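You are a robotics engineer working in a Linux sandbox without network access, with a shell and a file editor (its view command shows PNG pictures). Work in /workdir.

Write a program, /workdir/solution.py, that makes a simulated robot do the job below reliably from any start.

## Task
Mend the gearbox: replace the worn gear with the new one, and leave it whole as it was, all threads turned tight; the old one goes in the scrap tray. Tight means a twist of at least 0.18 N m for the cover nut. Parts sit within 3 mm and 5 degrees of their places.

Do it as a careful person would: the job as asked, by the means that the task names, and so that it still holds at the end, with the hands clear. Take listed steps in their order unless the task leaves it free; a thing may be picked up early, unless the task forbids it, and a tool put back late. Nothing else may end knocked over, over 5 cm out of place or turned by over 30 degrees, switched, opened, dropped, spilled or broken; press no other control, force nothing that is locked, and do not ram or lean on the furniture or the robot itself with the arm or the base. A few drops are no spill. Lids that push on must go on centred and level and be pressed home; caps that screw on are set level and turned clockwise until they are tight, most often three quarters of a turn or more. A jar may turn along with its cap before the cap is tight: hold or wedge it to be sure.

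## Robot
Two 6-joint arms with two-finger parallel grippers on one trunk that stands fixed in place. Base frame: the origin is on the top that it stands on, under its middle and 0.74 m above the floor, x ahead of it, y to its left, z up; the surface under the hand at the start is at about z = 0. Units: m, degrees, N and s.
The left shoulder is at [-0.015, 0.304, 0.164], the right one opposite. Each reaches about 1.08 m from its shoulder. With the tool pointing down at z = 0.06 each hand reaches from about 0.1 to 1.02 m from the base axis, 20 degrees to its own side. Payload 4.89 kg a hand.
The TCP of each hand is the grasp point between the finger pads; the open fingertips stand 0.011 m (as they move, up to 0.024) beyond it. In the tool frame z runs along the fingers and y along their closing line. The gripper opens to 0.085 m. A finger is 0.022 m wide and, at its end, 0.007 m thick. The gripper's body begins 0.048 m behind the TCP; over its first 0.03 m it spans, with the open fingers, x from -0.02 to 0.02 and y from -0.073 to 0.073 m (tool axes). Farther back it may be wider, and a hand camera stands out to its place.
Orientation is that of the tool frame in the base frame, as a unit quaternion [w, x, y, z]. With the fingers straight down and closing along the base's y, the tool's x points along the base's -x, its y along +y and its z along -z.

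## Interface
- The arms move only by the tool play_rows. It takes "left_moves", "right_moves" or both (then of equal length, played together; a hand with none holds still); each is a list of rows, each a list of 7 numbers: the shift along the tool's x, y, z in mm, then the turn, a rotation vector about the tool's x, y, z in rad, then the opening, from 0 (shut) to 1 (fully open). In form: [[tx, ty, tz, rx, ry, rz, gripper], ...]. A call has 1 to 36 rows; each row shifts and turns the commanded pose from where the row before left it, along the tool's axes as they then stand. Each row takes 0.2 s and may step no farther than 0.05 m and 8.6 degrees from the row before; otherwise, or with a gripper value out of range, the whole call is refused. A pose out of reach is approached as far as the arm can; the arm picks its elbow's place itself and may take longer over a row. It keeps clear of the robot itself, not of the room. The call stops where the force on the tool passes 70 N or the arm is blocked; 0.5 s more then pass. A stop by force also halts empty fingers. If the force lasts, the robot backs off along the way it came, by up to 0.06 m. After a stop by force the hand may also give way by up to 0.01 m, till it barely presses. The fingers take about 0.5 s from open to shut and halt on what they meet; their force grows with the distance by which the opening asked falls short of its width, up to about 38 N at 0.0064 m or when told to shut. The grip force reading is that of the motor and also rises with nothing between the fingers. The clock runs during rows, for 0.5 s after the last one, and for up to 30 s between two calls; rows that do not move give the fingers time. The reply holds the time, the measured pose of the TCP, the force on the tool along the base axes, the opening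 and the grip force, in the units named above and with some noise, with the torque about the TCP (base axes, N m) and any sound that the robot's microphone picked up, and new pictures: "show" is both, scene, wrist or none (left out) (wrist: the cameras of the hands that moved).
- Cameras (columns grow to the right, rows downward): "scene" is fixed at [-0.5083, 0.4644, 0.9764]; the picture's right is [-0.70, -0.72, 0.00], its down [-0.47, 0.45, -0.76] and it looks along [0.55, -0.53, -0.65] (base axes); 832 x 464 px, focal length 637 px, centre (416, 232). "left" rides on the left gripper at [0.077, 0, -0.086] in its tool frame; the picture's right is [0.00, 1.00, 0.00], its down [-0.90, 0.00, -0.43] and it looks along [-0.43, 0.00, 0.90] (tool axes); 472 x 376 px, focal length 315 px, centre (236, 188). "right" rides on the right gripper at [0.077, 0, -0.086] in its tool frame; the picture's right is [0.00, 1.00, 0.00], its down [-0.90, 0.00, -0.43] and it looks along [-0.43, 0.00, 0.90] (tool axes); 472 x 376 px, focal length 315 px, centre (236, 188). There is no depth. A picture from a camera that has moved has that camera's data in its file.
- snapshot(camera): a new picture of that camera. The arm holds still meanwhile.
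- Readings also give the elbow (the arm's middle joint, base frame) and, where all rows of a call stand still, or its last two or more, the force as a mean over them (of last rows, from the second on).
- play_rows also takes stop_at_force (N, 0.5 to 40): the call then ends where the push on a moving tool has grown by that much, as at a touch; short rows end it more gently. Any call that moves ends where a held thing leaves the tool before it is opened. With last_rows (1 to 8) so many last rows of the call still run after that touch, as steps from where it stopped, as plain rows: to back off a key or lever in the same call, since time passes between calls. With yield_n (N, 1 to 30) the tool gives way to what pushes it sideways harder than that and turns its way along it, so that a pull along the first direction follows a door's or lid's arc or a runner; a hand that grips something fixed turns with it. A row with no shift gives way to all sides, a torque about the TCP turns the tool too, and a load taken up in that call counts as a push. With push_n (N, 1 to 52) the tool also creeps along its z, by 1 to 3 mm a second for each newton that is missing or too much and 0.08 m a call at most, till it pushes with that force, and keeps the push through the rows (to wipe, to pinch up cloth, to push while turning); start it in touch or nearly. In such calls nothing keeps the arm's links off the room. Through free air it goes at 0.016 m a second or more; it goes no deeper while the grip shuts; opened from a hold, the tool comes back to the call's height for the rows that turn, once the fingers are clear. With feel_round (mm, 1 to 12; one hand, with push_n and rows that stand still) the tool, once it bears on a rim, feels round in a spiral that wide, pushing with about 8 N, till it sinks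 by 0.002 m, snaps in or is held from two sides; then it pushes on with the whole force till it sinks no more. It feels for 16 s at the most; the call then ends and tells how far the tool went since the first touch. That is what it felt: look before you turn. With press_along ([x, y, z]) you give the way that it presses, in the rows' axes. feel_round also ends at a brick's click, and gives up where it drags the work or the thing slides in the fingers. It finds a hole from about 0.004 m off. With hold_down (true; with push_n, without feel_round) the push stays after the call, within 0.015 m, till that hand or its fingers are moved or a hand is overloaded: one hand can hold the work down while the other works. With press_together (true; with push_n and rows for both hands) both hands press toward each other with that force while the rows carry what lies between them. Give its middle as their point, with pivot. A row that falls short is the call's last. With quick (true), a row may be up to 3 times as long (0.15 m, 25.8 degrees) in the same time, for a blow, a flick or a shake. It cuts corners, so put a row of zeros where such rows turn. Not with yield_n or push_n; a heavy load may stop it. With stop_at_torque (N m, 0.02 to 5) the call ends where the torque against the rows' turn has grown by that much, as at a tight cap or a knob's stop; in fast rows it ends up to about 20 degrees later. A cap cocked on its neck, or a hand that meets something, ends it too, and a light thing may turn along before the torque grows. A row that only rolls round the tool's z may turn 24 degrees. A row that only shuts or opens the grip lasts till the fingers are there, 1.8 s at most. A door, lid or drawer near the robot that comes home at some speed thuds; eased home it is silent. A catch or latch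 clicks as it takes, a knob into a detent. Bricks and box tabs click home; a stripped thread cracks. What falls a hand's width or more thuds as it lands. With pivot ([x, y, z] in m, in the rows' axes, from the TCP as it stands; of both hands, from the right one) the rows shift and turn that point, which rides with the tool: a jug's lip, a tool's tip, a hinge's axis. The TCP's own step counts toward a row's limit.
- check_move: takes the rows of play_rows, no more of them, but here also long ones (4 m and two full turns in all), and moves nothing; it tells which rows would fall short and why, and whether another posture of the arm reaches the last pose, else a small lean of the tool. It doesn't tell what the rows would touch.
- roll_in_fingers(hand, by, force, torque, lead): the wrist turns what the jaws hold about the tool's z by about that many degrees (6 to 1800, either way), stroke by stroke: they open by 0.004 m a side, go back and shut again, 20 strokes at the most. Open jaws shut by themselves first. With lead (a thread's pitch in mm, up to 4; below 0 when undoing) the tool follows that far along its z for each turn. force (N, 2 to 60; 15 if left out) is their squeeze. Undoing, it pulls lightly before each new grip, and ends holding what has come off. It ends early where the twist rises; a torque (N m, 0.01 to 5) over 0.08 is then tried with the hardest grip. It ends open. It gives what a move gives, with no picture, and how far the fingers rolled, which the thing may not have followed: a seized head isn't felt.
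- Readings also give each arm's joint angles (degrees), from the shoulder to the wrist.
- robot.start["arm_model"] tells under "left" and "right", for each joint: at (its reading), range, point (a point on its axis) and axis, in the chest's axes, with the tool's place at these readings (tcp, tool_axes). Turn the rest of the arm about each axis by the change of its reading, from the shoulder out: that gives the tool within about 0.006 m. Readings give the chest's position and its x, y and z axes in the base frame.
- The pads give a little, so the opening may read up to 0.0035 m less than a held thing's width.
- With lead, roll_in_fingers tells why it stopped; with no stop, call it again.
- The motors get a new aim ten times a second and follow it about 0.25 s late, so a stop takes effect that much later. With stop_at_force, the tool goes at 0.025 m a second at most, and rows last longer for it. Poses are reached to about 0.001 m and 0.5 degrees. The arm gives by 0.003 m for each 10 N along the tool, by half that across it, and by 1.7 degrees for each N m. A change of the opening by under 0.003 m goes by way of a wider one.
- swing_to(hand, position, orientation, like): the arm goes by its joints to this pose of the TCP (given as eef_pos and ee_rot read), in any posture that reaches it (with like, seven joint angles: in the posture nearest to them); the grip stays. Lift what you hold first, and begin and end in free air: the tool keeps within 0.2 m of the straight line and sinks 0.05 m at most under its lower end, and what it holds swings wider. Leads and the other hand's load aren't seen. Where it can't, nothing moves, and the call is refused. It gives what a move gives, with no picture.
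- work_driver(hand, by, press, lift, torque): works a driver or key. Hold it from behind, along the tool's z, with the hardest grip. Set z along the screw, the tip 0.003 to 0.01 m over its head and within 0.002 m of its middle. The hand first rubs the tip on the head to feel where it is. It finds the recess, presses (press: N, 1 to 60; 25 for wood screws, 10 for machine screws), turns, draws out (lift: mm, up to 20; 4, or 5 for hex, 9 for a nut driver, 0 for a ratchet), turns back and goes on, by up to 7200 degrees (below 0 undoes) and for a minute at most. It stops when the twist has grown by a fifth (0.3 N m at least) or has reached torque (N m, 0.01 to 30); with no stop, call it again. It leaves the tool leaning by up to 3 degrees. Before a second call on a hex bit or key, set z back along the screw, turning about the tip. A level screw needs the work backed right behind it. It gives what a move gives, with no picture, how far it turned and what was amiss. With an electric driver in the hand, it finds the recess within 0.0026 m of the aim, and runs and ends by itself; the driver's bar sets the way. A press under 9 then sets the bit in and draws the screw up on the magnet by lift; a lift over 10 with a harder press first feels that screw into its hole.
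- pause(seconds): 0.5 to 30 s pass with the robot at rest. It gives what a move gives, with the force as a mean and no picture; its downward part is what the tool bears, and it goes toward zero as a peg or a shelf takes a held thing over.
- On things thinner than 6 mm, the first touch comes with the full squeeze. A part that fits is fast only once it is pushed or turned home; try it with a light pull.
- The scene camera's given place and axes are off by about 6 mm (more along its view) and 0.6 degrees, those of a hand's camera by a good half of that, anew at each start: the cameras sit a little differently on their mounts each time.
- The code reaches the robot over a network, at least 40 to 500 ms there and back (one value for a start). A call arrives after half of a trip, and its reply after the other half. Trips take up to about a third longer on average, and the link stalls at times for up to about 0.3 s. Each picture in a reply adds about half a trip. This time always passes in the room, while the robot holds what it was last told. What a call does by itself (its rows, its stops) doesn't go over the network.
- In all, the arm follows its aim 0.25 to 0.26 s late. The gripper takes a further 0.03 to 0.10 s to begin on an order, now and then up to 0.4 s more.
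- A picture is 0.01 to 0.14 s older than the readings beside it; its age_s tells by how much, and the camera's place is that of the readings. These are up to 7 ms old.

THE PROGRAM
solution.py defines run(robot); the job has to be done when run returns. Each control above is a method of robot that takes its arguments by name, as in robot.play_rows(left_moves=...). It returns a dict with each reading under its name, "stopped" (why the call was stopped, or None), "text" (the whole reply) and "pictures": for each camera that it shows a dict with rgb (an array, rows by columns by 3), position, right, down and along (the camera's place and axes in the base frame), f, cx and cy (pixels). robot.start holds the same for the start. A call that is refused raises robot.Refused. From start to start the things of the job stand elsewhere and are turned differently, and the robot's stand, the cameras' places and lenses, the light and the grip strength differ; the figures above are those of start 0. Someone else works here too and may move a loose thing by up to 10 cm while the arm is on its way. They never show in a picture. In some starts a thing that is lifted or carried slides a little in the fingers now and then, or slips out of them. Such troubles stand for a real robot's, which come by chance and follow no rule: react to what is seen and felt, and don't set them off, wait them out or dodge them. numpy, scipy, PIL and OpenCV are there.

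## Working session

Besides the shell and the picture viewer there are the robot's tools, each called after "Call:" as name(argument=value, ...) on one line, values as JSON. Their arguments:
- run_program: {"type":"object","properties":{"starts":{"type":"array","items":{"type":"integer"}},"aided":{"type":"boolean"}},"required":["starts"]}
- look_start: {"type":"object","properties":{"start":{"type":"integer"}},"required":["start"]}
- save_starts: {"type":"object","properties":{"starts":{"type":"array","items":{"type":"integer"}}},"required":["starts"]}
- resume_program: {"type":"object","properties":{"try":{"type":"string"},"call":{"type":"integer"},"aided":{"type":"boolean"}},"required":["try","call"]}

Start 0 reads:
clock: 0.0
left_eef_pos: [0.5574, -0.0638, 0.3058]
left_ee_rot: [0.0, 0.0, 1.0, 0.0]
left_force: [0.6, -0.9, 0.4]
left_ft_torque: [0.01, -0.03, 0.01]
left_gripper_width: 0.0853
left_gripper_force: 0.0
left_joint angles: [33.1, 26.4, 0.0, 63.2, 89.5, 90.0, 33.1]
left_elbow: [0.211, 0.3128, 0.5459]
right_eef_pos: [0.5105, -0.4944, 0.2898]
right_ee_rot: [0.0, 0.0, 1.0, 0.0]
right_force: [0.1, 0.1, 0.3]
right_ft_torque: [-0.01, 0.03, 0.0]
right_gripper_width: 0.0851
right_gripper_force: 0.0
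right_joint angles: [-26.5, -7.0, 0.0, 105.0, 97.9, 90.0, -26.5]
right_elbow: [0.0163, -0.3917, 0.5868]
chest position: [0.0, -0.0002, 0.164]
chest axes: [[1.0, 0.0004, 0.0], [-0.0004, 1.0, 0.0], [0.0, 0.0, 1.0]]
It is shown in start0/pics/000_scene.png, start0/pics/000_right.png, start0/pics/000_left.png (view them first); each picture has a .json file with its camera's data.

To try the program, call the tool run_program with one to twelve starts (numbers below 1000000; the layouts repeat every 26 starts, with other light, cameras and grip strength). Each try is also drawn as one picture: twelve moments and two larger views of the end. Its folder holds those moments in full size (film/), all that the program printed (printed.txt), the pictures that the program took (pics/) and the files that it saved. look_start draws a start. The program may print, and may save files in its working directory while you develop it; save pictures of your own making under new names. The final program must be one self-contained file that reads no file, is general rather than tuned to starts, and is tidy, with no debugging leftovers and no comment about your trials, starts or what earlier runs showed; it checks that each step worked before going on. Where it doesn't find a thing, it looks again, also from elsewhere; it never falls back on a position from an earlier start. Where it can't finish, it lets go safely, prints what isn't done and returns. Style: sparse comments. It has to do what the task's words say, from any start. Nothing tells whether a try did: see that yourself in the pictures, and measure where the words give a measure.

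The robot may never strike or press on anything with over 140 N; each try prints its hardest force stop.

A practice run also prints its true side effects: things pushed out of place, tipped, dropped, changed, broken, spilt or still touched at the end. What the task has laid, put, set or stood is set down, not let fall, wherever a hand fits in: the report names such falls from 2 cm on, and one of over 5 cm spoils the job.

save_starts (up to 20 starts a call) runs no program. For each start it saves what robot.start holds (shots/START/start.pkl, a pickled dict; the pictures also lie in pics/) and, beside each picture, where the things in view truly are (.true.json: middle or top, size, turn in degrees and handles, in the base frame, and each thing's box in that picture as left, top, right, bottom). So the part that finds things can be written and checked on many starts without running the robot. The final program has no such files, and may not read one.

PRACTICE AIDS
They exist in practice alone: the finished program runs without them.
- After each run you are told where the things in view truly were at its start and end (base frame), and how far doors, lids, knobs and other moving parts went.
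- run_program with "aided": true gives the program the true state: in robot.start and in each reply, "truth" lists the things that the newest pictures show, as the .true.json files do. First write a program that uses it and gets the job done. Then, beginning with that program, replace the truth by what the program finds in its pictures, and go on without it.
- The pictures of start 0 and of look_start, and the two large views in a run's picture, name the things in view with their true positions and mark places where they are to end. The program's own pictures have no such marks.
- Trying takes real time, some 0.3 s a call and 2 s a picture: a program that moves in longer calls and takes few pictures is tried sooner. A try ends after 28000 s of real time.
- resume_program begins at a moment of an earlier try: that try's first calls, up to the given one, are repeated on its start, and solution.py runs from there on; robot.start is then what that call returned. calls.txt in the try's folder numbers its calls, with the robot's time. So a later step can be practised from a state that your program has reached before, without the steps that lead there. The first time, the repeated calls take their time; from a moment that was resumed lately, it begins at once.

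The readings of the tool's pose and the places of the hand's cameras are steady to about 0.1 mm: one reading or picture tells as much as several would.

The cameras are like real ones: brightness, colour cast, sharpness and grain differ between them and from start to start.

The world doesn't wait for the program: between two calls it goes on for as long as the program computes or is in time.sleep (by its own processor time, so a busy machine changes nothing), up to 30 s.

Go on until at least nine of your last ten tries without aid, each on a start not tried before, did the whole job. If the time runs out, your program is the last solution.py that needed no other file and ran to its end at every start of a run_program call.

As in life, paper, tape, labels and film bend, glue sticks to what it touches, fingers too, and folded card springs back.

```bash
cd /workdir; ls -laR . | head -50; cat start0/pics/*.json; nproc; free -g; python3 -V
```

```text
.:
total 16
drwxr-xr-x  4 agent agent 4096 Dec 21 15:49 .
drwxr-xr-x 22 root  root  4096 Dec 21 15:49 ..
drwxr-xr-x  2 agent agent 4096 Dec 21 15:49 pics
drwxr-xr-x  3 agent agent 4096 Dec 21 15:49 start0

./pics:
total 8
drwxr-xr-x 2 agent agent 4096 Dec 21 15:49 .
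drwxr-xr-x 4 agent agent 4096 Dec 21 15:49 ..

./start0:
total 12
drwxr-xr-x 3 agent agent 4096 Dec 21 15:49 .
drwxr-xr-x 4 agent agent 4096 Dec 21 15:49 ..
drwxr-xr-x 2 agent agent 4096 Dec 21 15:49 pics

./start0/pics:
total 920
drwxr-xr-x 2 agent agent   4096 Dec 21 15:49 .
drwxr-xr-x 3 agent agent   4096 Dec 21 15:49 ..
-rw-r--r-- 1 agent agent    197 Jan  1  1970 000_left.json
-rw-r--r-- 1 agent agent 183544 Jan  1  1970 000_left.png
-rw-r--r-- 1 agent agent    195 Jan  1  1970 000_right.json
-rw-r--r-- 1 agent agent 193838 Jan  1  1970 000_right.png
-rw-r--r-- 1 agent agent    199 Jan  1  1970 000_scene.json
-rw-r--r-- 1 agent agent 538630 Jan  1  1970 000_scene.png
{"position": [0.4792, -0.0646, 0.3917], "right": [-0.0016, 1.0, -0.0003], "down": [0.9024, 0.0016, 0.4308], "along": [0.4308, 0.0004, -0.9024], "f": 314.7, "cx": 236.0, "cy": 188.0, "age_s": 0.044}{"position": [0.4332, -0.4951, 0.3755], "right": [-0.0014, 1.0, -0.0001], "down": [0.9023, 0.0014, 0.431], "along": [0.431, 0.0004, -0.9023], "f": 314.7, "cx": 236.0, "cy": 188.0, "age_s": 0.041}{"position": [-0.5083, 0.4644, 0.9764], "right": [-0.6964, -0.7177, 0.0], "down": [-0.4651, 0.4513, -0.7616], "along": [0.5466, -0.5304, -0.6481], "f": 637.4, "cx": 416.0, "cy": 232.0, "age_s": 0.08}2
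               total        used        free      shared  buff/cache   available
Mem:               3           0           3           0           0           3
Swap:              0           0           0
Python 3.13.15
```

View /workdir/start0/pics/000_scene.png

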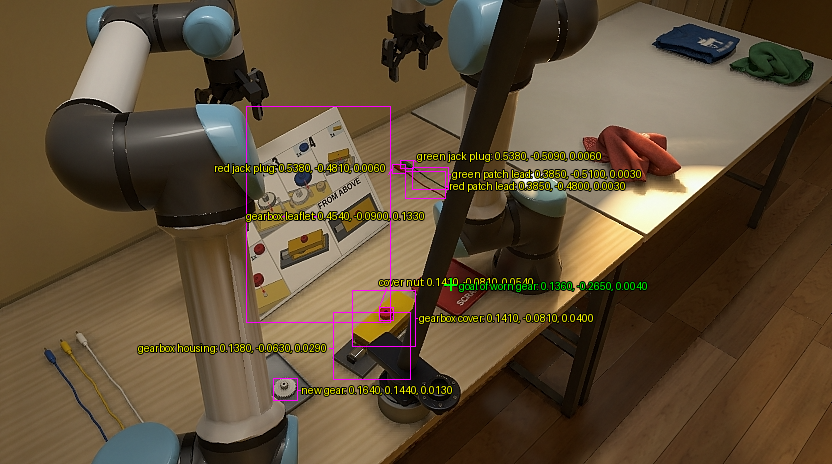

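View /workdir/start0/pics/000_right.png

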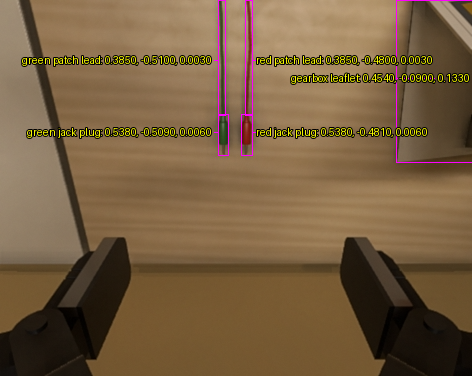

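View /workdir/start0/pics/000_left.png

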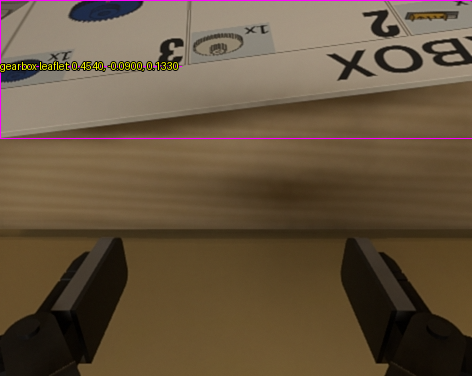

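Call:
save_starts(starts=[0,1,2,3,4,5,6,7,8,9,10,11,12])

```text
shots/0: start.pkl, pics/000_scene.true.json, pics/000_right.true.json, pics/000_left.true.json
shots/1: start.pkl, pics/000_scene.true.json, pics/000_right.true.json, pics/000_left.true.json
shots/2: start.pkl, pics/000_scene.true.json, pics/000_right.true.json, pics/000_left.true.json
shots/3: start.pkl, pics/000_scene.true.json, pics/000_right.true.json, pics/000_left.true.json
shots/4: start.pkl, pics/000_scene.true.json, pics/000_right.true.json, pics/000_left.true.json
shots/5: start.pkl, pics/000_scene.true.json, pics/000_right.true.json, pics/000_left.true.json
shots/6: start.pkl, pics/000_scene.true.json, pics/000_right.true.json, pics/000_left.true.json
shots/7: start.pkl, pics/000_scene.true.json, pics/000_right.true.json, pics/000_left.true.json
shots/8: start.pkl, pics/000_scene.true.json, pics/000_right.true.json, pics/000_left.true.json
shots/9: start.pkl, pics/000_scene.true.json, pics/000_right.true.json, pics/000_left.true.json
shots/10: start.pkl, pics/000_scene.true.json, pics/000_right.true.json, pics/000_left.true.json
shots/11: start.pkl, pics/000_scene.true.json, pics/000_right.true.json, pics/000_left.true.json
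shots/12: start.pkl, pics/000_scene.true.json, pics/000_right.true.json, pics/000_left.true.json
```

Call:
look_start(start=1)

```text
clock: 0.0
left_eef_pos: [0.3787, 0.5062, 0.3036]
left_ee_rot: [0.0, 0.0, 1.0, 0.0]
left_force: [-0.3, 0.4, -0.4]
left_ft_torque: [-0.04, 0.03, 0.0]
left_gripper_width: 0.0855
left_gripper_force: 0.0
left_joint angles: [-39.0, -26.6, 0.0, 116.3, 89.8, 90.0, -39.0]
left_elbow: [-0.0817, 0.2943, 0.5441]
right_eef_pos: [0.3875, 0.0242, 0.2589]
right_ee_rot: [0.0, 0.0, 1.0, 0.0]
right_force: [-0.4, -0.1, 0.6]
right_ft_torque: [-0.01, 0.0, 0.01]
right_gripper_width: 0.0853
right_gripper_force: 0.1
right_joint angles: [39.5, 7.1, 0.0, 95.4, 102.5, 90.0, 39.5]
right_elbow: [0.0965, -0.383, 0.5877]
chest position: [-0.0001, 0.0001, 0.164]
chest axes: [[1.0, 0.0, 0.0], [0.0, 1.0, 0.0], [0.0, 0.0, 1.0]]
pictures: runs/002_start1/pics/000_scene.png, runs/002_start1/pics/000_right.png, runs/002_start1/pics/000_left.png
```

Call:
save_starts(starts=[13,14,15,16,17,18,19,20,21,22,23,24,25])

```text
shots/13: start.pkl, pics/000_scene.true.json, pics/000_right.true.json, pics/000_left.true.json
shots/14: start.pkl, pics/000_scene.true.json, pics/000_right.true.json, pics/000_left.true.json
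shots/15: start.pkl, pics/000_scene.true.json, pics/000_right.true.json, pics/000_left.true.json
shots/16: start.pkl, pics/000_scene.true.json, pics/000_right.true.json, pics/000_left.true.json
shots/17: start.pkl, pics/000_scene.true.json, pics/000_right.true.json, pics/000_left.true.json
shots/18: start.pkl, pics/000_scene.true.json, pics/000_right.true.json, pics/000_left.true.json
shots/19: start.pkl, pics/000_scene.true.json, pics/000_right.true.json, pics/000_left.true.json
shots/20: start.pkl, pics/000_scene.true.json, pics/000_right.true.json, pics/000_left.true.json
shots/21: start.pkl, pics/000_scene.true.json, pics/000_right.true.json, pics/000_left.true.json
shots/22: start.pkl, pics/000_scene.true.json, pics/000_right.true.json, pics/000_left.true.json
shots/23: start.pkl, pics/000_scene.true.json, pics/000_right.true.json, pics/000_left.true.json
shots/24: start.pkl, pics/000_scene.true.json, pics/000_right.true.json, pics/000_left.true.json
shots/25: start.pkl, pics/000_scene.true.json, pics/000_right.true.json, pics/000_left.true.json
```

```bash
cd /workdir; ls shots/0 shots/0/pics; cat shots/0/pics/000_scene.true.json; python3 -c "
import pickle
d=pickle.load(open('shots/0/start.pkl','rb'))
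for k,v in d.items():
    if k!='pictures': print(k,v)
print({k:{a:(b.shape if hasattr(b,'shape') else b) for a,b in v.items()} for k,v in d['pictures'].items()})
"; pip list 2>/dev/null
```

```text
shots/0:
pics
start.pkl

shots/0/pics:
000_left.json
000_left.png
000_left.true.json
000_right.json
000_right.png
000_right.true.json
000_scene.json
000_scene.png
000_scene.true.json
{"time_s": 0.0, "things": [{"name": "gearbox housing", "centre": [0.138, -0.063, 0.029], "size": [0.196, 0.076, 0.057], "yaw": -81.0, "tilt": 0, "foot_top_z": [0.0, 0.057], "box": [333, 312, 410, 379]}, {"name": "new gear", "centre": [0.164, 0.144, 0.013], "size": [0.04, 0.04, 0.018], "yaw": -39.0, "tilt": 0, "foot_top_z": [0.004, 0.022], "box": [273, 378, 297, 400]}, {"name": "gearbox cover", "centre": [0.141, -0.081, 0.04], "size": [0.138, 0.056, 0.015], "yaw": -81.0, "tilt": 0, "foot_top_z": [0.032, 0.047], "box": [352, 290, 415, 346]}, {"name": "cover nut", "centre": [0.141, -0.081, 0.054], "size": [0.026, 0.026, 0.014], "yaw": -81.0, "tilt": 0, "foot_top_z": [0.047, 0.061], "box": [379, 307, 393, 320]}, {"name": "scrap tray", "top": [0.136, -0.265, 0.004], "size": [0.122, 0.122], "yaw": -85.0}, {"name": "gearbox leaflet", "centre": [0.454, -0.09, 0.133], "size": [0.42, 0.193, 0.265], "yaw": -83.0, "tilt": 0, "foot_top_z": [0.0, 0.265], "box": [246, 106, 390, 322]}, {"name": "red jack plug", "centre": [0.538, -0.481, 0.006], "size": [0.012, 0.012, 0.05], "yaw": -90.0, "tilt": 90, "foot_top_z": [-0.001, 0.013], "box": [392, 164, 405, 173]}, {"name": "green jack plug", "centre": [0.538, -0.509, 0.006], "size": [0.012, 0.012, 0.05], "yaw": -90.0, "tilt": 90, "foot_top_z": [-0.001, 0.013], "box": [400, 160, 413, 168]}, {"name": "red patch lead", "centre": [0.385, -0.48, 0.003], "corners": [[0.255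, -0.481, 0.006], [0.255, -0.481, 0.006], [0.515, -0.481, 0.006], [0.515, -0.481, 0.006]], "top_z": 0.006, "box": [405, 171, 445, 198]}, {"name": "green patch lead", "centre": [0.385, -0.51, 0.003], "corners": [[0.255, -0.509, 0.006], [0.255, -0.509, 0.006], [0.515, -0.509, 0.006], [0.515, -0.509, 0.006]], "top_z": 0.006, "box": [412, 167, 448, 189]}]}stopped None
text clock: 0.0
left_eef_pos: [0.5574, -0.0638, 0.3058]
left_ee_rot: [0.0, 0.0, 1.0, 0.0]
left_force: [0.6, -0.9, 0.4]
left_ft_torque: [0.01, -0.03, 0.01]
left_gripper_width: 0.0853
left_gripper_force: 0.0
left_joint angles: [33.1, 26.4, 0.0, 63.2, 89.5, 90.0, 33.1]
left_elbow: [0.211, 0.3128, 0.5459]
right_eef_pos: [0.5105, -0.4944, 0.2898]
right_ee_rot: [0.0, 0.0, 1.0, 0.0]
right_force: [0.1, 0.1, 0.3]
right_ft_torque: [-0.01, 0.03, 0.0]
right_gripper_width: 0.0851
right_gripper_force: 0.0
right_joint angles: [-26.5, -7.0, 0.0, 105.0, 97.9, 90.0, -26.5]
right_elbow: [0.0163, -0.3917, 0.5868]
chest position: [0.0, -0.0002, 0.164]
chest axes: [[1.0, 0.0004, 0.0], [-0.0004, 1.0, 0.0], [0.0, 0.0, 1.0]]
clock 0.0
left_eef_pos [0.5574, -0.0638, 0.3058]
left_ee_rot [0.0, 0.0, 1.0, 0.0]
left_force [0.6, -0.9, 0.4]
left_ft_torque [0.01, -0.03, 0.01]
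left_gripper_width 0.0853
left_gripper_force 0.0
left_joint angles [33.1, 26.4, 0.0, 63.2, 89.5, 90.0, 33.1]
left_elbow [0.211, 0.3128, 0.5459]
right_eef_pos [0.5105, -0.4944, 0.2898]
right_ee_rot [0.0, 0.0, 1.0, 0.0]
right_force [0.1, 0.1, 0.3]
right_ft_torque [-0.01, 0.03, 0.0]
right_gripper_width 0.0851
right_gripper_force 0.0
right_joint angles [-26.5, -7.0, 0.0, 105.0, 97.9, 90.0, -26.5]
right_elbow [0.0163, -0.3917, 0.5868]
chest position [0.0, -0.0002, 0.164]
chest axes [[1.0, 0.0004, 0.0], [-0.0004, 1.0, 0.0], [0.0, 0.0, 1.0]]
arm_model {'left': {'at': [33.08, 26.38, 0.0, 63.15, 89.55, 90.0, 33.1], 'range': [[-170.0, 170.0], [-95.0, 112.0], [0.0, 0.0], [2.0, 164.0], [-66.0, 273.0], [-170.0, 170.0], [-175.0, 175.0]], 'point': [[0.06, 0.42, 0.0], [-0.0153, 0.3044, 0.0], [-0.0153, 0.3044, 0.0], [0.2144, 0.3111, 0.3808], [0.5429, 0.0971, 0.384], [0.4736, -0.0093, 0.384], [0.5574, -0.0639, 0.284]], 'axis': [[0.0, 0.0, -1.0], [0.5458, 0.8379, 0.0], [0.0, 0.0, 0.0], [0.5458, 0.8379, 0.0], [-0.5458, -0.8379, 0.0], [0.8379, -0.5458, 0.0002], [-0.0001, 0.0002, 1.0]], 'slides': [False, False, False, False, False, False, False], 'tcp': [0.5574, -0.0639, 0.1419], 'tool_axes': [[-1.0, -0.0004, -0.0001], [-0.0004, 1.0, -0.0002], [0.0001, -0.0002, -1.0]]}, 'right': {'at': [-26.47, -7.03, 0.0, 104.96, 97.95, 89.99, -26.48], 'range': [[-170.0, 170.0], [-95.0, 112.0], [0.0, 0.0], [2.0, 164.0], [-66.0, 273.0], [-170.0, 170.0], [-175.0, 175.0]], 'point': [[0.06, -0.42, 0.0], [0.1215, -0.2965, 0.0], [0.1215, -0.2965, 0.0], [0.0166, -0.3905, 0.4218], [0.3641, -0.5636, 0.3678], [0.4207, -0.4499, 0.3678], [0.5103, -0.4945, 0.2678]], 'axis': [[0.0, 0.0, 1.0], [0.4457, 0.8952, 0.0], [0.0, 0.0, 0.0], [0.4457, 0.8952, 0.0], [-0.4457, -0.8952, 0.0], [-0.8952, 0.4457, -0.0003], [0.0004, 0.0, -1.0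]], 'slides': [False, False, False, False, False, False, False], 'tcp': [0.5103, -0.4945, 0.1258], 'tool_axes': [[-1.0, -0.0003, -0.0004], [-0.0003, 1.0, 0.0], [0.0004, 0.0, -1.0]]}}
{'scene': {'position': (3,), 'right': (3,), 'down': (3,), 'along': (3,), 'f': 637.4, 'cx': 416.0, 'cy': 232.0, 'age_s': 0.08, 'rgb': (464, 832, 3)}, 'right': {'position': (3,), 'right': (3,), 'down': (3,), 'along': (3,), 'f': 314.7, 'cx': 236.0, 'cy': 188.0, 'age_s': 0.041, 'rgb': (376, 472, 3)}, 'left': {'position': (3,), 'right': (3,), 'down': (3,), 'along': (3,), 'f': 314.7, 'cx': 236.0, 'cy': 188.0, 'age_s': 0.044, 'rgb': (376, 472, 3)}}
```

View /workdir/runs/002_start1/pics/000_scene.png

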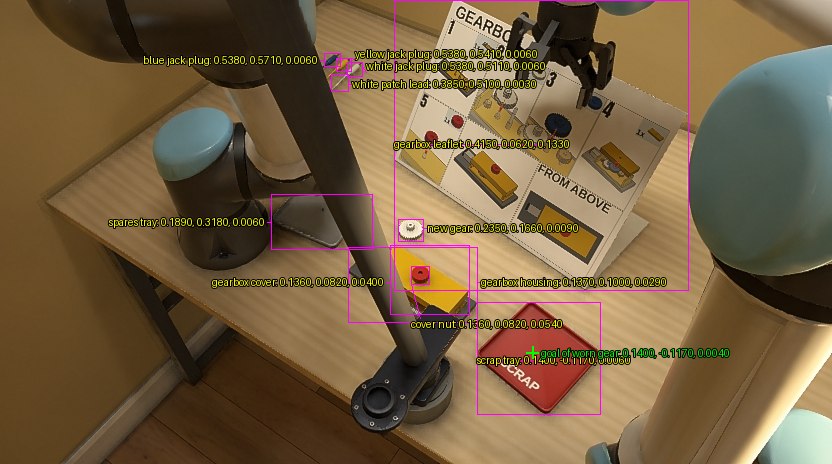

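```bash
cd /workdir; mkdir -p dev; cat > dev/mont.py <<'E'
import pickle,json,numpy as np,cv2
for s in range(26):
    t=json.load(open(f'shots/{s}/pics/000_scene.true.json'))['things']
    names={}
    for c in ['scene','left','right']:
        for x in json.load(open(f'shots/{s}/pics/000_{c}.true.json'))['things']: names[x['name']]=x
    d=pickle.load(open(f'shots/{s}/start.pkl','rb'))
    print('---',s,'cam',np.round(d['pictures']['scene']['position'],2),d['pictures']['scene']['f'],d['pictures']['left']['f'],'L',d['left_eef_pos'],'R',d['right_eef_pos'],d['chest position'],d['arm_model']['left']['point'][0],d['arm_model']['right']['point'][0])
    for n,x in names.items():
        if 'lead' in n or 'plug' in n: continue
        print('   ',n,x.get('centre',x.get('top')),x.get('size'),x.get('yaw'),x.get('tilt'),x.get('foot_top_z'))
for k in range(0,26,6):
    ims=[pickle.load(open(f'shots/{s}/start.pkl','rb'))['pictures']['scene']['rgb'].copy() for s in range(k,min(k+6,26))]
    for i,im in enumerate(ims): cv2.putText(im,str(k+i),(10,30),0,1,(255,255,0),2)
    while len(ims)<6: ims.append(ims[0]*0)
    m=np.vstack([np.hstack(ims[i:i+2]) for i in range(0,6,2)])
    cv2.imwrite(f'dev/m{k}.png',m[...,::-1])
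E
python3 dev/mont.py
```

```text
--- 0 cam [-0.51  0.46  0.98] 637.4 314.7 L [0.5574, -0.0638, 0.3058] R [0.5105, -0.4944, 0.2898] [0.0, -0.0002, 0.164] [0.06, 0.42, 0.0] [0.06, -0.42, 0.0]
    gearbox housing [0.138, -0.063, 0.029] [0.196, 0.076, 0.057] -81.0 0 [0.0, 0.057]
    new gear [0.164, 0.144, 0.013] [0.04, 0.04, 0.018] -39.0 0 [0.004, 0.022]
    gearbox cover [0.141, -0.081, 0.04] [0.138, 0.056, 0.015] -81.0 0 [0.032, 0.047]
    cover nut [0.141, -0.081, 0.054] [0.026, 0.026, 0.014] -81.0 0 [0.047, 0.061]
    scrap tray [0.136, -0.265, 0.004] [0.122, 0.122] -85.0 None None
    gearbox leaflet [0.454, -0.09, 0.133] [0.42, 0.193, 0.265] -83.0 0 [0.0, 0.265]
--- 1 cam [-0.33 -0.23  0.83] 637.4 314.7 L [0.3787, 0.5062, 0.3036] R [0.3875, 0.0242, 0.2589] [-0.0001, 0.0001, 0.164] [0.06, 0.42, 0.0] [0.06, -0.42, 0.0]
    gearbox housing [0.137, 0.1, 0.029] [0.196, 0.076, 0.057] -95.0 0 [0.0, 0.057]
    new gear [0.235, 0.166, 0.009] [0.04, 0.04, 0.018] 54.0 0 [0.0, 0.018]
    gearbox cover [0.136, 0.082, 0.04] [0.138, 0.056, 0.015] -95.0 0 [0.032, 0.047]
    cover nut [0.136, 0.082, 0.054] [0.026, 0.026, 0.014] -95.0 0 [0.047, 0.061]
    scrap tray [0.14, -0.117, 0.006] [0.13, 0.13, 0.012] -101.0 0 [0.0, 0.012]
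    gearbox leaflet [0.415, 0.062, 0.133] [0.42, 0.193, 0.265] -100.0 0 [0.0, 0.265]
    spares tray [0.189, 0.318, 0.006] [0.13, 0.13, 0.012] -84.0 0 [0.0, 0.012]
--- 2 cam [-0.13 -0.07  1.08] 493.5 314.7 L [0.5139, 0.2251, 0.2851] R [0.6466, -0.3384, 0.2787] [0.0002, 0.0001, 0.1639] [0.06, 0.42, 0.0] [0.06, -0.42, 0.0]
    gearbox housing [0.174, -0.006, 0.029] [0.196, 0.076, 0.057] -99.0 0 [0.0, 0.057]
    gearbox cover [0.171, -0.024, 0.04] [0.138, 0.056, 0.015] -99.0 0 [0.032, 0.047]
    cover nut [0.171, -0.024, 0.054] [0.026, 0.026, 0.014] -99.0 0 [0.047, 0.061]
    scrap tray [0.163, -0.227, 0.004] [0.122, 0.122] -119.0 None None
    gearbox leaflet [0.421, -0.035, 0.133] [0.42, 0.193, 0.265] -78.0 0 [0.0, 0.265]
--- 3 cam [-0.1   0.    0.83] 350.5 314.7 L [0.6241, 0.1757, 0.2879] R [0.5337, -0.3711, 0.2474] [-0.0001, 0.0001, 0.1641] [0.06, 0.42, 0.0] [0.06, -0.42, 0.0]
    gearbox housing [0.218, -0.031, 0.029] [0.196, 0.076, 0.057] -54.0 0 [0.0, 0.057]
    new gear [0.182, 0.151, 0.013] [0.04, 0.04, 0.018] 158.0 0 [0.004, 0.022]
    gearbox cover [0.228, -0.046, 0.04] [0.138, 0.056, 0.015] -54.0 0 [0.032, 0.047]
    cover nut [0.228, -0.046, 0.054] [0.026, 0.026, 0.014] -54.0 0 [0.047, 0.061]
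    scrap tray [0.183, -0.23, 0.006] [0.13, 0.13, 0.012] -80.0 0 [0.0, 0.012]
    gearbox leaflet [0.466, -0.014, 0.133] [0.42, 0.193, 0.265] -98.0 0 [0.0, 0.265]
--- 4 cam [-0.09 -0.    0.84] 377.7 314.7 L [0.549, 0.1155, 0.2494] R [0.6039, -0.3574, 0.3127] [0.0001, 0.0, 0.1641] [0.06, 0.42, 0.0] [0.06, -0.42, 0.0]
    gearbox housing [0.206, -0.021, 0.029] [0.196, 0.076, 0.057] -68.0 0 [0.0, 0.057]
    new gear [0.237, 0.181, 0.009] [0.04, 0.04, 0.018] 115.0 0 [0.0, 0.018]
    gearbox cover [0.212, -0.038, 0.04] [0.138, 0.056, 0.015] -68.0 0 [0.032, 0.047]
    cover nut [0.212, -0.038, 0.054] [0.026, 0.026, 0.014] -68.0 0 [0.047, 0.061]
    scrap tray [0.165, -0.217, 0.004] [0.122, 0.122] -95.0 None None
    gearbox leaflet [0.462, -0.003, 0.133] [0.42, 0.193, 0.265] -85.0 0 [0.0, 0.265]
--- 5 cam [-0.03 -0.    0.98] 420.2 314.7 L [0.5574, 0.0631, 0.3235] R [0.527, -0.3001, 0.2918] [0.0002, 0.0001, 0.1638] [0.06, 0.42, 0.0] [0.06, -0.42, 0.0]
    gearbox housing [0.138, -0.013, 0.029] [0.196, 0.076, 0.057] -118.0 0 [0.0, 0.057]
    new gear [0.283, 0.097, 0.009] [0.04, 0.04, 0.018] 2.0 0 [0.0, 0.018]
    gearbox cover [0.13, -0.029, 0.04] [0.138, 0.056, 0.015] -118.0 0 [0.032, 0.047]
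    cover nut [0.13, -0.029, 0.054] [0.026, 0.026, 0.014] -118.0 0 [0.047, 0.061]
    scrap tray [0.157, -0.218, 0.004] [0.122, 0.122] -94.0 None None
    gearbox leaflet [0.449, -0.014, 0.133] [0.42, 0.193, 0.265] -87.0 0 [0.0, 0.265]
--- 6 cam [ 0.35 -0.05  1.11] 635.0 314.7 L [0.6313, 0.3836, 0.2451] R [0.5465, -0.1268, 0.3235] [0.0001, -0.0001, 0.164] [0.06, 0.42, 0.0] [0.06, -0.42, 0.0]
    gearbox housing [0.166, -0.003, 0.029] [0.196, 0.076, 0.057] 98.0 0 [0.0, 0.057]
    new gear [0.029, -0.159, 0.013] [0.04, 0.04, 0.018] 124.0 0 [0.004, 0.022]
    gearbox cover [0.164, 0.015, 0.04] [0.138, 0.056, 0.015] 98.0 0 [0.032, 0.047]
    cover nut [0.164, 0.015, 0.054] [0.026, 0.026, 0.014] 98.0 0 [0.047, 0.061]
    scrap tray [0.036, 0.221, 0.004] [0.122, 0.122] 102.0 None None
--- 7 cam [0.64 0.41 0.92] 637.4 314.7 L [0.6464, 0.2762, 0.2559] R [0.548, -0.12, 0.2898] [-0.0, -0.0001, 0.1641] [0.06, 0.42, 0.0] [0.06, -0.42, 0.0]
    gearbox housing [0.129, 0.007, 0.029] [0.196, 0.076, 0.057] 107.0 0 [0.0, 0.057]
    new gear [0.016, -0.241, 0.013] [0.04, 0.04, 0.018] 102.0 0 [0.004, 0.022]
    gearbox cover [0.124, 0.024, 0.04] [0.138, 0.056, 0.015] 107.0 0 [0.032, 0.047]
    cover nut [0.124, 0.024, 0.054] [0.026, 0.026, 0.014] 107.0 0 [0.047, 0.061]
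--- 8 cam [ 0.09 -0.83  0.62] 619.6 314.7 L [0.5791, 0.2587, 0.3363] R [0.5595, -0.3347, 0.3373] [-0.0001, 0.0002, 0.164] [0.06, 0.42, 0.0] [0.06, -0.42, 0.0]
    gearbox housing [0.179, -0.006, 0.029] [0.196, 0.076, 0.057] -103.0 0 [0.0, 0.057]
    new gear [0.189, 0.222, 0.013] [0.04, 0.04, 0.018] -22.0 0 [0.004, 0.022]
    gearbox cover [0.175, -0.024, 0.04] [0.138, 0.056, 0.015] -103.0 0 [0.032, 0.047]
    cover nut [0.175, -0.024, 0.054] [0.026, 0.026, 0.014] -103.0 0 [0.047, 0.061]
    scrap tray [0.156, -0.203, 0.004] [0.122, 0.122] -100.0 None None
    gearbox leaflet [0.454, -0.037, 0.133] [0.42, 0.193, 0.265] -78.0 0 [0.0, 0.265]
--- 9 cam [-0.11 -0.01  0.83] 283.5 314.7 L [0.5974, 0.1281, 0.2944] R [0.5049, -0.4352, 0.3431] [0.0002, 0.0001, 0.1642] [0.06, 0.42, 0.0] [0.06, -0.42, 0.0]
    gearbox housing [0.201, -0.009, 0.029] [0.196, 0.076, 0.057] -79.0 0 [0.0, 0.057]
    new gear [0.096, -0.006, 0.009] [0.04, 0.04, 0.018] -23.0 0 [0.0, 0.018]
    gearbox cover [0.205, -0.027, 0.04] [0.138, 0.056, 0.015] -79.0 0 [0.032, 0.047]
    cover nut [0.205, -0.027, 0.054] [0.026, 0.026, 0.014] -79.0 0 [0.047, 0.061]
    scrap tray [0.07, -0.212, 0.004] [0.122, 0.122] -108.0 None None
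    gearbox leaflet [0.406, -0.046, 0.133] [0.42, 0.193, 0.265] -96.0 0 [0.0, 0.265]
--- 10 cam [-0.67  0.39  1.03] 637.4 314.7 L [0.3873, -0.0272, 0.2457] R [0.4973, -0.5519, 0.2859] [-0.0001, 0.0001, 0.1642] [0.06, 0.42, 0.0] [0.06, -0.42, 0.0]
    gearbox housing [0.184, -0.112, 0.029] [0.196, 0.076, 0.057] -41.0 0 [0.0, 0.057]
    new gear [0.052, 0.163, 0.009] [0.04, 0.04, 0.018] 79.0 0 [0.0, 0.018]
    gearbox cover [0.197, -0.123, 0.04] [0.138, 0.056, 0.015] -41.0 0 [0.032, 0.047]
    cover nut [0.197, -0.123, 0.054] [0.026, 0.026, 0.014] -41.0 0 [0.047, 0.061]
    scrap tray [0.195, -0.306, 0.006] [0.13, 0.13, 0.012] -106.0 0 [0.0, 0.012]
    gearbox leaflet [0.457, -0.122, 0.133] [0.42, 0.193, 0.265] -77.0 0 [0.0, 0.265]
    spares tray [0.186, 0.074, 0.006] [0.13, 0.13, 0.012] -84.0 0 [0.0, 0.012]
--- 11 cam [-0.1  -0.02  0.84] 327.1 314.7 L [0.5321, 0.1783, 0.2967] R [0.5923, -0.4147, 0.2998] [0.0001, 0.0, 0.1641] [0.06, 0.42, 0.0] [0.06, -0.42, 0.0]
    gearbox housing [0.201, -0.016, 0.029] [0.196, 0.076, 0.057] -116.0 0 [0.0, 0.057]
    new gear [0.101, 0.185, 0.013] [0.04, 0.04, 0.018] -130.0 0 [0.004, 0.022]
    gearbox cover [0.193, -0.033, 0.04] [0.138, 0.056, 0.015] -116.0 0 [0.032, 0.047]
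    cover nut [0.193, -0.033, 0.054] [0.026, 0.026, 0.014] -116.0 0 [0.047, 0.061]
    scrap tray [0.188, -0.226, 0.004] [0.122, 0.122] -75.0 None None
    gearbox leaflet [0.466, -0.021, 0.133] [0.42, 0.193, 0.265] -85.0 0 [0.0, 0.265]
--- 12 cam [-0.06  0.1   1.05] 356.3 314.7 L [0.5227, 0.2041, 0.3203] R [0.6566, -0.3615, 0.3117] [-0.0001, 0.0, 0.1641] [0.06, 0.42, 0.0] [0.06, -0.42, 0.0]
    gearbox housing [0.182, -0.015, 0.029] [0.196, 0.076, 0.057] -109.0 0 [0.0, 0.057]
    new gear [0.15, 0.207, 0.013] [0.04, 0.04, 0.018] -153.0 0 [0.004, 0.022]
    gearbox cover [0.176, -0.032, 0.04] [0.138, 0.056, 0.015] -109.0 0 [0.032, 0.047]
    cover nut [0.176, -0.032, 0.054] [0.026, 0.026, 0.014] -109.0 0 [0.047, 0.061]
    scrap tray [0.191, -0.246, 0.004] [0.122, 0.122] -68.0 None None
    gearbox leaflet [0.457, 0.017, 0.133] [0.42, 0.193, 0.265] -98.0 0 [0.0, 0.265]
--- 13 cam [0.58 0.46 0.92] 637.4 314.7 L [0.6212, 0.2685, 0.3186] R [0.5275, -0.191, 0.2634] [-0.0002, -0.0001, 0.1639] [0.06, 0.42, 0.0] [0.06, -0.42, 0.0]
    gearbox housing [0.133, 0.006, 0.029] [0.196, 0.076, 0.057] 94.0 0 [0.0, 0.057]
    new gear [0.082, -0.273, 0.009] [0.04, 0.04, 0.018] -129.0 0 [0.0, 0.018]
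    gearbox cover [0.132, 0.024, 0.04] [0.138, 0.056, 0.015] 94.0 0 [0.032, 0.047]
    cover nut [0.132, 0.024, 0.054] [0.026, 0.026, 0.014] 94.0 0 [0.047, 0.061]
--- 14 cam [-0.19 -0.18  0.88] 528.0 314.7 L [0.4532, 0.5748, 0.2588] R [0.5612, 0.0156, 0.3091] [-0.0001, -0.0002, 0.1642] [0.06, 0.42, 0.0] [0.06, -0.42, 0.0]
    gearbox housing [0.126, 0.095, 0.029] [0.196, 0.076, 0.057] -81.0 0 [0.0, 0.057]
    new gear [0.24, 0.171, 0.009] [0.04, 0.04, 0.018] 127.0 0 [0.0, 0.018]
    gearbox cover [0.128, 0.077, 0.04] [0.138, 0.056, 0.015] -81.0 0 [0.032, 0.047]
    cover nut [0.128, 0.077, 0.054] [0.026, 0.026, 0.014] -81.0 0 [0.047, 0.061]
    scrap tray [0.165, -0.104, 0.004] [0.122, 0.122] -100.0 None None
    gearbox leaflet [0.418, 0.128, 0.133] [0.42, 0.193, 0.265] -94.0 0 [0.0, 0.265]
    spares tray [0.192, 0.314, 0.006] [0.13, 0.13, 0.012] -95.0 0 [0.0, 0.012]
--- 15 cam [-0.1  -0.01  0.83] 342.8 314.7 L [0.6095, 0.4096, 0.3023] R [0.5371, -0.162, 0.277] [0.0001, -0.0001, 0.1638] [0.06, 0.42, 0.0] [0.06, -0.42, 0.0]
    gearbox housing [0.109, 0.038, 0.029] [0.196, 0.076, 0.057] -89.0 0 [0.0, 0.057]
    new gear [0.246, 0.129, 0.009] [0.04, 0.04, 0.018] -123.0 0 [0.0, 0.018]
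    gearbox cover [0.109, 0.02, 0.04] [0.138, 0.056, 0.015] -89.0 0 [0.032, 0.047]
    cover nut [0.109, 0.02, 0.054] [0.026, 0.026, 0.014] -89.0 0 [0.047, 0.061]
    scrap tray [0.138, -0.168, 0.004] [0.122, 0.122] -81.0 None None
    gearbox leaflet [0.444, 0.008, 0.133] [0.42, 0.193, 0.265] -90.0 0 [0.0, 0.265]
--- 16 cam [-0.12 -0.05  1.08] 547.4 314.7 L [0.5431, 0.1417, 0.3022] R [0.5536, -0.311, 0.345] [0.0003, -0.0, 0.1641] [0.06, 0.42, 0.0] [0.06, -0.42, 0.0]
    gearbox housing [0.219, -0.018, 0.029] [0.196, 0.076, 0.057] -93.0 0 [0.0, 0.057]
    new gear [0.032, 0.171, 0.009] [0.04, 0.04, 0.018] 77.0 0 [0.0, 0.018]
    gearbox cover [0.218, -0.036, 0.04] [0.138, 0.056, 0.015] -93.0 0 [0.032, 0.047]
    cover nut [0.218, -0.036, 0.054] [0.026, 0.026, 0.014] -93.0 0 [0.047, 0.061]
    scrap tray [0.198, -0.223, 0.004] [0.122, 0.122] -81.0 None None
    gearbox leaflet [0.456, 0.013, 0.133] [0.42, 0.193, 0.265] -102.0 0 [0.0, 0.265]
--- 17 cam [-0.2   0.31  0.77] 549.2 314.7 L [0.4657, -0.0923, 0.3129] R [0.5107, -0.5875, 0.3101] [0.0002, 0.0001, 0.1639] [0.06, 0.42, 0.0] [0.06, -0.42, 0.0]
    gearbox housing [0.117, -0.124, 0.029] [0.196, 0.076, 0.057] -104.0 0 [0.0, 0.057]
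    new gear [0.232, -0.13, 0.009] [0.04, 0.04, 0.018] 171.0 0 [0.0, 0.018]
    gearbox cover [0.113, -0.142, 0.04] [0.138, 0.056, 0.015] -104.0 0 [0.032, 0.047]
    cover nut [0.113, -0.142, 0.054] [0.026, 0.026, 0.014] -104.0 0 [0.047, 0.061]
    scrap tray [0.196, -0.348, 0.004] [0.122, 0.122] -90.0 None None
    gearbox leaflet [0.417, -0.092, 0.133] [0.42, 0.193, 0.265] -84.0 0 [0.0, 0.265]
--- 18 cam [-0.05  0.01  1.03] 467.6 314.7 L [0.3868, -0.037, 0.3277] R [0.4157, -0.6051, 0.3161] [-0.0, -0.0, 0.1641] [0.06, 0.42, 0.0] [0.06, -0.42, 0.0]
    gearbox housing [0.195, -0.067, 0.029] [0.196, 0.076, 0.057] -83.0 0 [0.0, 0.057]
    new gear [0.079, -0.049, 0.009] [0.04, 0.04, 0.018] 76.0 0 [0.0, 0.018]
    gearbox cover [0.197, -0.085, 0.04] [0.138, 0.056, 0.015] -83.0 0 [0.032, 0.047]
    cover nut [0.197, -0.085, 0.054] [0.026, 0.026, 0.014] -83.0 0 [0.047, 0.061]
    scrap tray [0.153, -0.259, 0.004] [0.122, 0.122] -99.0 None None
    gearbox leaflet [0.461, -0.086, 0.133] [0.42, 0.193, 0.265] -95.0 0 [0.0, 0.265]
    spares tray [0.166, 0.15, 0.006] [0.13, 0.13, 0.012] -84.0 0 [0.0, 0.012]
--- 19 cam [-0.13  0.22  0.89] 519.2 314.7 L [0.603, 0.1304, 0.3035] R [0.543, -0.3704, 0.2473] [-0.0, -0.0, 0.1641] [0.06, 0.42, 0.0] [0.06, -0.42, 0.0]
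    gearbox housing [0.189, -0.007, 0.029] [0.196, 0.076, 0.057] -99.0 0 [0.0, 0.057]
    new gear [0.246, 0.149, 0.009] [0.04, 0.04, 0.018] -54.0 0 [0.0, 0.018]
    gearbox cover [0.186, -0.024, 0.04] [0.138, 0.056, 0.015] -99.0 0 [0.032, 0.047]
    cover nut [0.186, -0.024, 0.054] [0.026, 0.026, 0.014] -99.0 0 [0.047, 0.061]
    scrap tray [0.172, -0.226, 0.004] [0.122, 0.122] -60.0 None None
    gearbox leaflet [0.409, -0.034, 0.133] [0.42, 0.193, 0.265] -84.0 0 [0.0, 0.265]
--- 20 cam [-0.11  0.01  1.03] 574.8 314.7 L [0.5267, 0.1939, 0.2812] R [0.5856, -0.2511, 0.2653] [0.0001, -0.0001, 0.1639] [0.06, 0.42, 0.0] [0.06, -0.42, 0.0]
    gearbox housing [0.224, -0.017, 0.029] [0.196, 0.076, 0.057] -90.0 0 [0.0, 0.057]
    new gear [0.09, 0.208, 0.009] [0.04, 0.04, 0.018] 118.0 0 [0.0, 0.018]
    gearbox cover [0.224, -0.035, 0.04] [0.138, 0.056, 0.015] -90.0 0 [0.032, 0.047]
    cover nut [0.224, -0.035, 0.054] [0.026, 0.026, 0.014] -90.0 0 [0.047, 0.061]
    scrap tray [0.187, -0.21, 0.004] [0.122, 0.122] -92.0 None None
    gearbox leaflet [0.444, -0.025, 0.133] [0.42, 0.193, 0.265] -99.0 0 [0.0, 0.265]
--- 21 cam [-0.11 -0.03  0.83] 291.4 314.7 L [0.6281, 0.2553, 0.2849] R [0.5153, -0.2218, 0.3039] [0.0001, -0.0001, 0.1641] [0.06, 0.42, 0.0] [0.06, -0.42, 0.0]
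    gearbox housing [0.177, -0.013, 0.029] [0.196, 0.076, 0.057] -67.0 0 [0.0, 0.057]
    new gear [0.143, 0.221, 0.013] [0.04, 0.04, 0.018] -84.0 0 [0.004, 0.022]
    gearbox cover [0.184, -0.03, 0.04] [0.138, 0.056, 0.015] -67.0 0 [0.032, 0.047]
    cover nut [0.184, -0.03, 0.054] [0.026, 0.026, 0.014] -67.0 0 [0.047, 0.061]
    scrap tray [0.073, -0.214, 0.004] [0.122, 0.122] -78.0 None None
    gearbox leaflet [0.379, -0.037, 0.133] [0.42, 0.193, 0.265] -87.0 0 [0.0, 0.265]
--- 22 cam [-0.28 -0.26  0.74] 634.9 314.7 L [0.3999, 0.5558, 0.2673] R [0.5608, -0.0167, 0.2598] [-0.0001, -0.0001, 0.1639] [0.06, 0.42, 0.0] [0.06, -0.42, 0.0]
    gearbox housing [0.131, 0.09, 0.029] [0.196, 0.076, 0.057] -68.0 0 [0.0, 0.057]
    new gear [0.259, 0.223, 0.009] [0.04, 0.04, 0.018] 68.0 0 [0.0, 0.018]
    gearbox cover [0.138, 0.073, 0.04] [0.138, 0.056, 0.015] -68.0 0 [0.032, 0.047]
    cover nut [0.138, 0.073, 0.054] [0.026, 0.026, 0.014] -68.0 0 [0.047, 0.061]
    scrap tray [0.17, -0.123, 0.004] [0.122, 0.122] -65.0 None None
    gearbox leaflet [0.417, 0.088, 0.133] [0.42, 0.193, 0.265] -92.0 0 [0.0, 0.265]
    spares tray [0.197, 0.328, 0.006] [0.13, 0.13, 0.012] -93.0 0 [0.0, 0.012]
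--- 23 cam [-0.1   0.05  1.  ] 421.1 314.7 L [0.6212, 0.2124, 0.245] R [0.6029, -0.2827, 0.3348] [-0.0001, -0.0, 0.164] [0.06, 0.42, 0.0] [0.06, -0.42, 0.0]
    gearbox housing [0.23, -0.019, 0.029] [0.196, 0.076, 0.057] -115.0 0 [0.0, 0.057]
    new gear [0.183, 0.171, 0.013] [0.04, 0.04, 0.018] 18.0 0 [0.004, 0.022]
    gearbox cover [0.222, -0.035, 0.04] [0.138, 0.056, 0.015] -115.0 0 [0.032, 0.047]
    cover nut [0.222, -0.035, 0.054] [0.026, 0.026, 0.014] -115.0 0 [0.047, 0.061]
    scrap tray [0.137, -0.229, 0.004] [0.122, 0.122] -104.0 None None
    gearbox leaflet [0.448, -0.029, 0.133] [0.42, 0.193, 0.265] -91.0 0 [0.0, 0.265]
--- 24 cam [-0.1   0.02  0.84] 319.2 314.7 L [0.5885, 0.5392, 0.2564] R [0.6191, -0.0783, 0.2711] [0.0001, 0.0001, 0.164] [0.06, 0.42, 0.0] [0.06, -0.42, 0.0]
    gearbox housing [0.183, 0.049, 0.029] [0.196, 0.076, 0.057] -82.0 0 [0.0, 0.057]
    new gear [0.182, 0.26, 0.013] [0.04, 0.04, 0.018] -7.0 0 [0.004, 0.022]
    gearbox cover [0.185, 0.031, 0.04] [0.138, 0.056, 0.015] -82.0 0 [0.032, 0.047]
    cover nut [0.185, 0.031, 0.054] [0.026, 0.026, 0.014] -82.0 0 [0.047, 0.061]
    scrap tray [0.138, -0.149, 0.004] [0.122, 0.122] -95.0 None None
    gearbox leaflet [0.421, 0.017, 0.133] [0.42, 0.193, 0.265] -73.0 0 [0.0, 0.265]
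--- 25 cam [-0.1  -0.12  0.97] 475.4 314.7 L [0.5359, 0.1663, 0.2922] R [0.5463, -0.2949, 0.3206] [0.0001, 0.0001, 0.164] [0.06, 0.42, 0.0] [0.06, -0.42, 0.0]
    gearbox housing [0.171, -0.006, 0.029] [0.196, 0.076, 0.057] -115.0 0 [0.0, 0.057]
    new gear [0.294, 0.113, 0.009] [0.04, 0.04, 0.018] -8.0 0 [0.0, 0.018]
    gearbox cover [0.164, -0.023, 0.04] [0.138, 0.056, 0.015] -115.0 0 [0.032, 0.047]
    cover nut [0.164, -0.023, 0.054] [0.026, 0.026, 0.014] -115.0 0 [0.047, 0.061]
    scrap tray [0.195, -0.226, 0.004] [0.122, 0.122] -84.0 None None
    gearbox leaflet [0.466, -0.002, 0.133] [0.42, 0.193, 0.265] -79.0 0 [0.0, 0.265]
```

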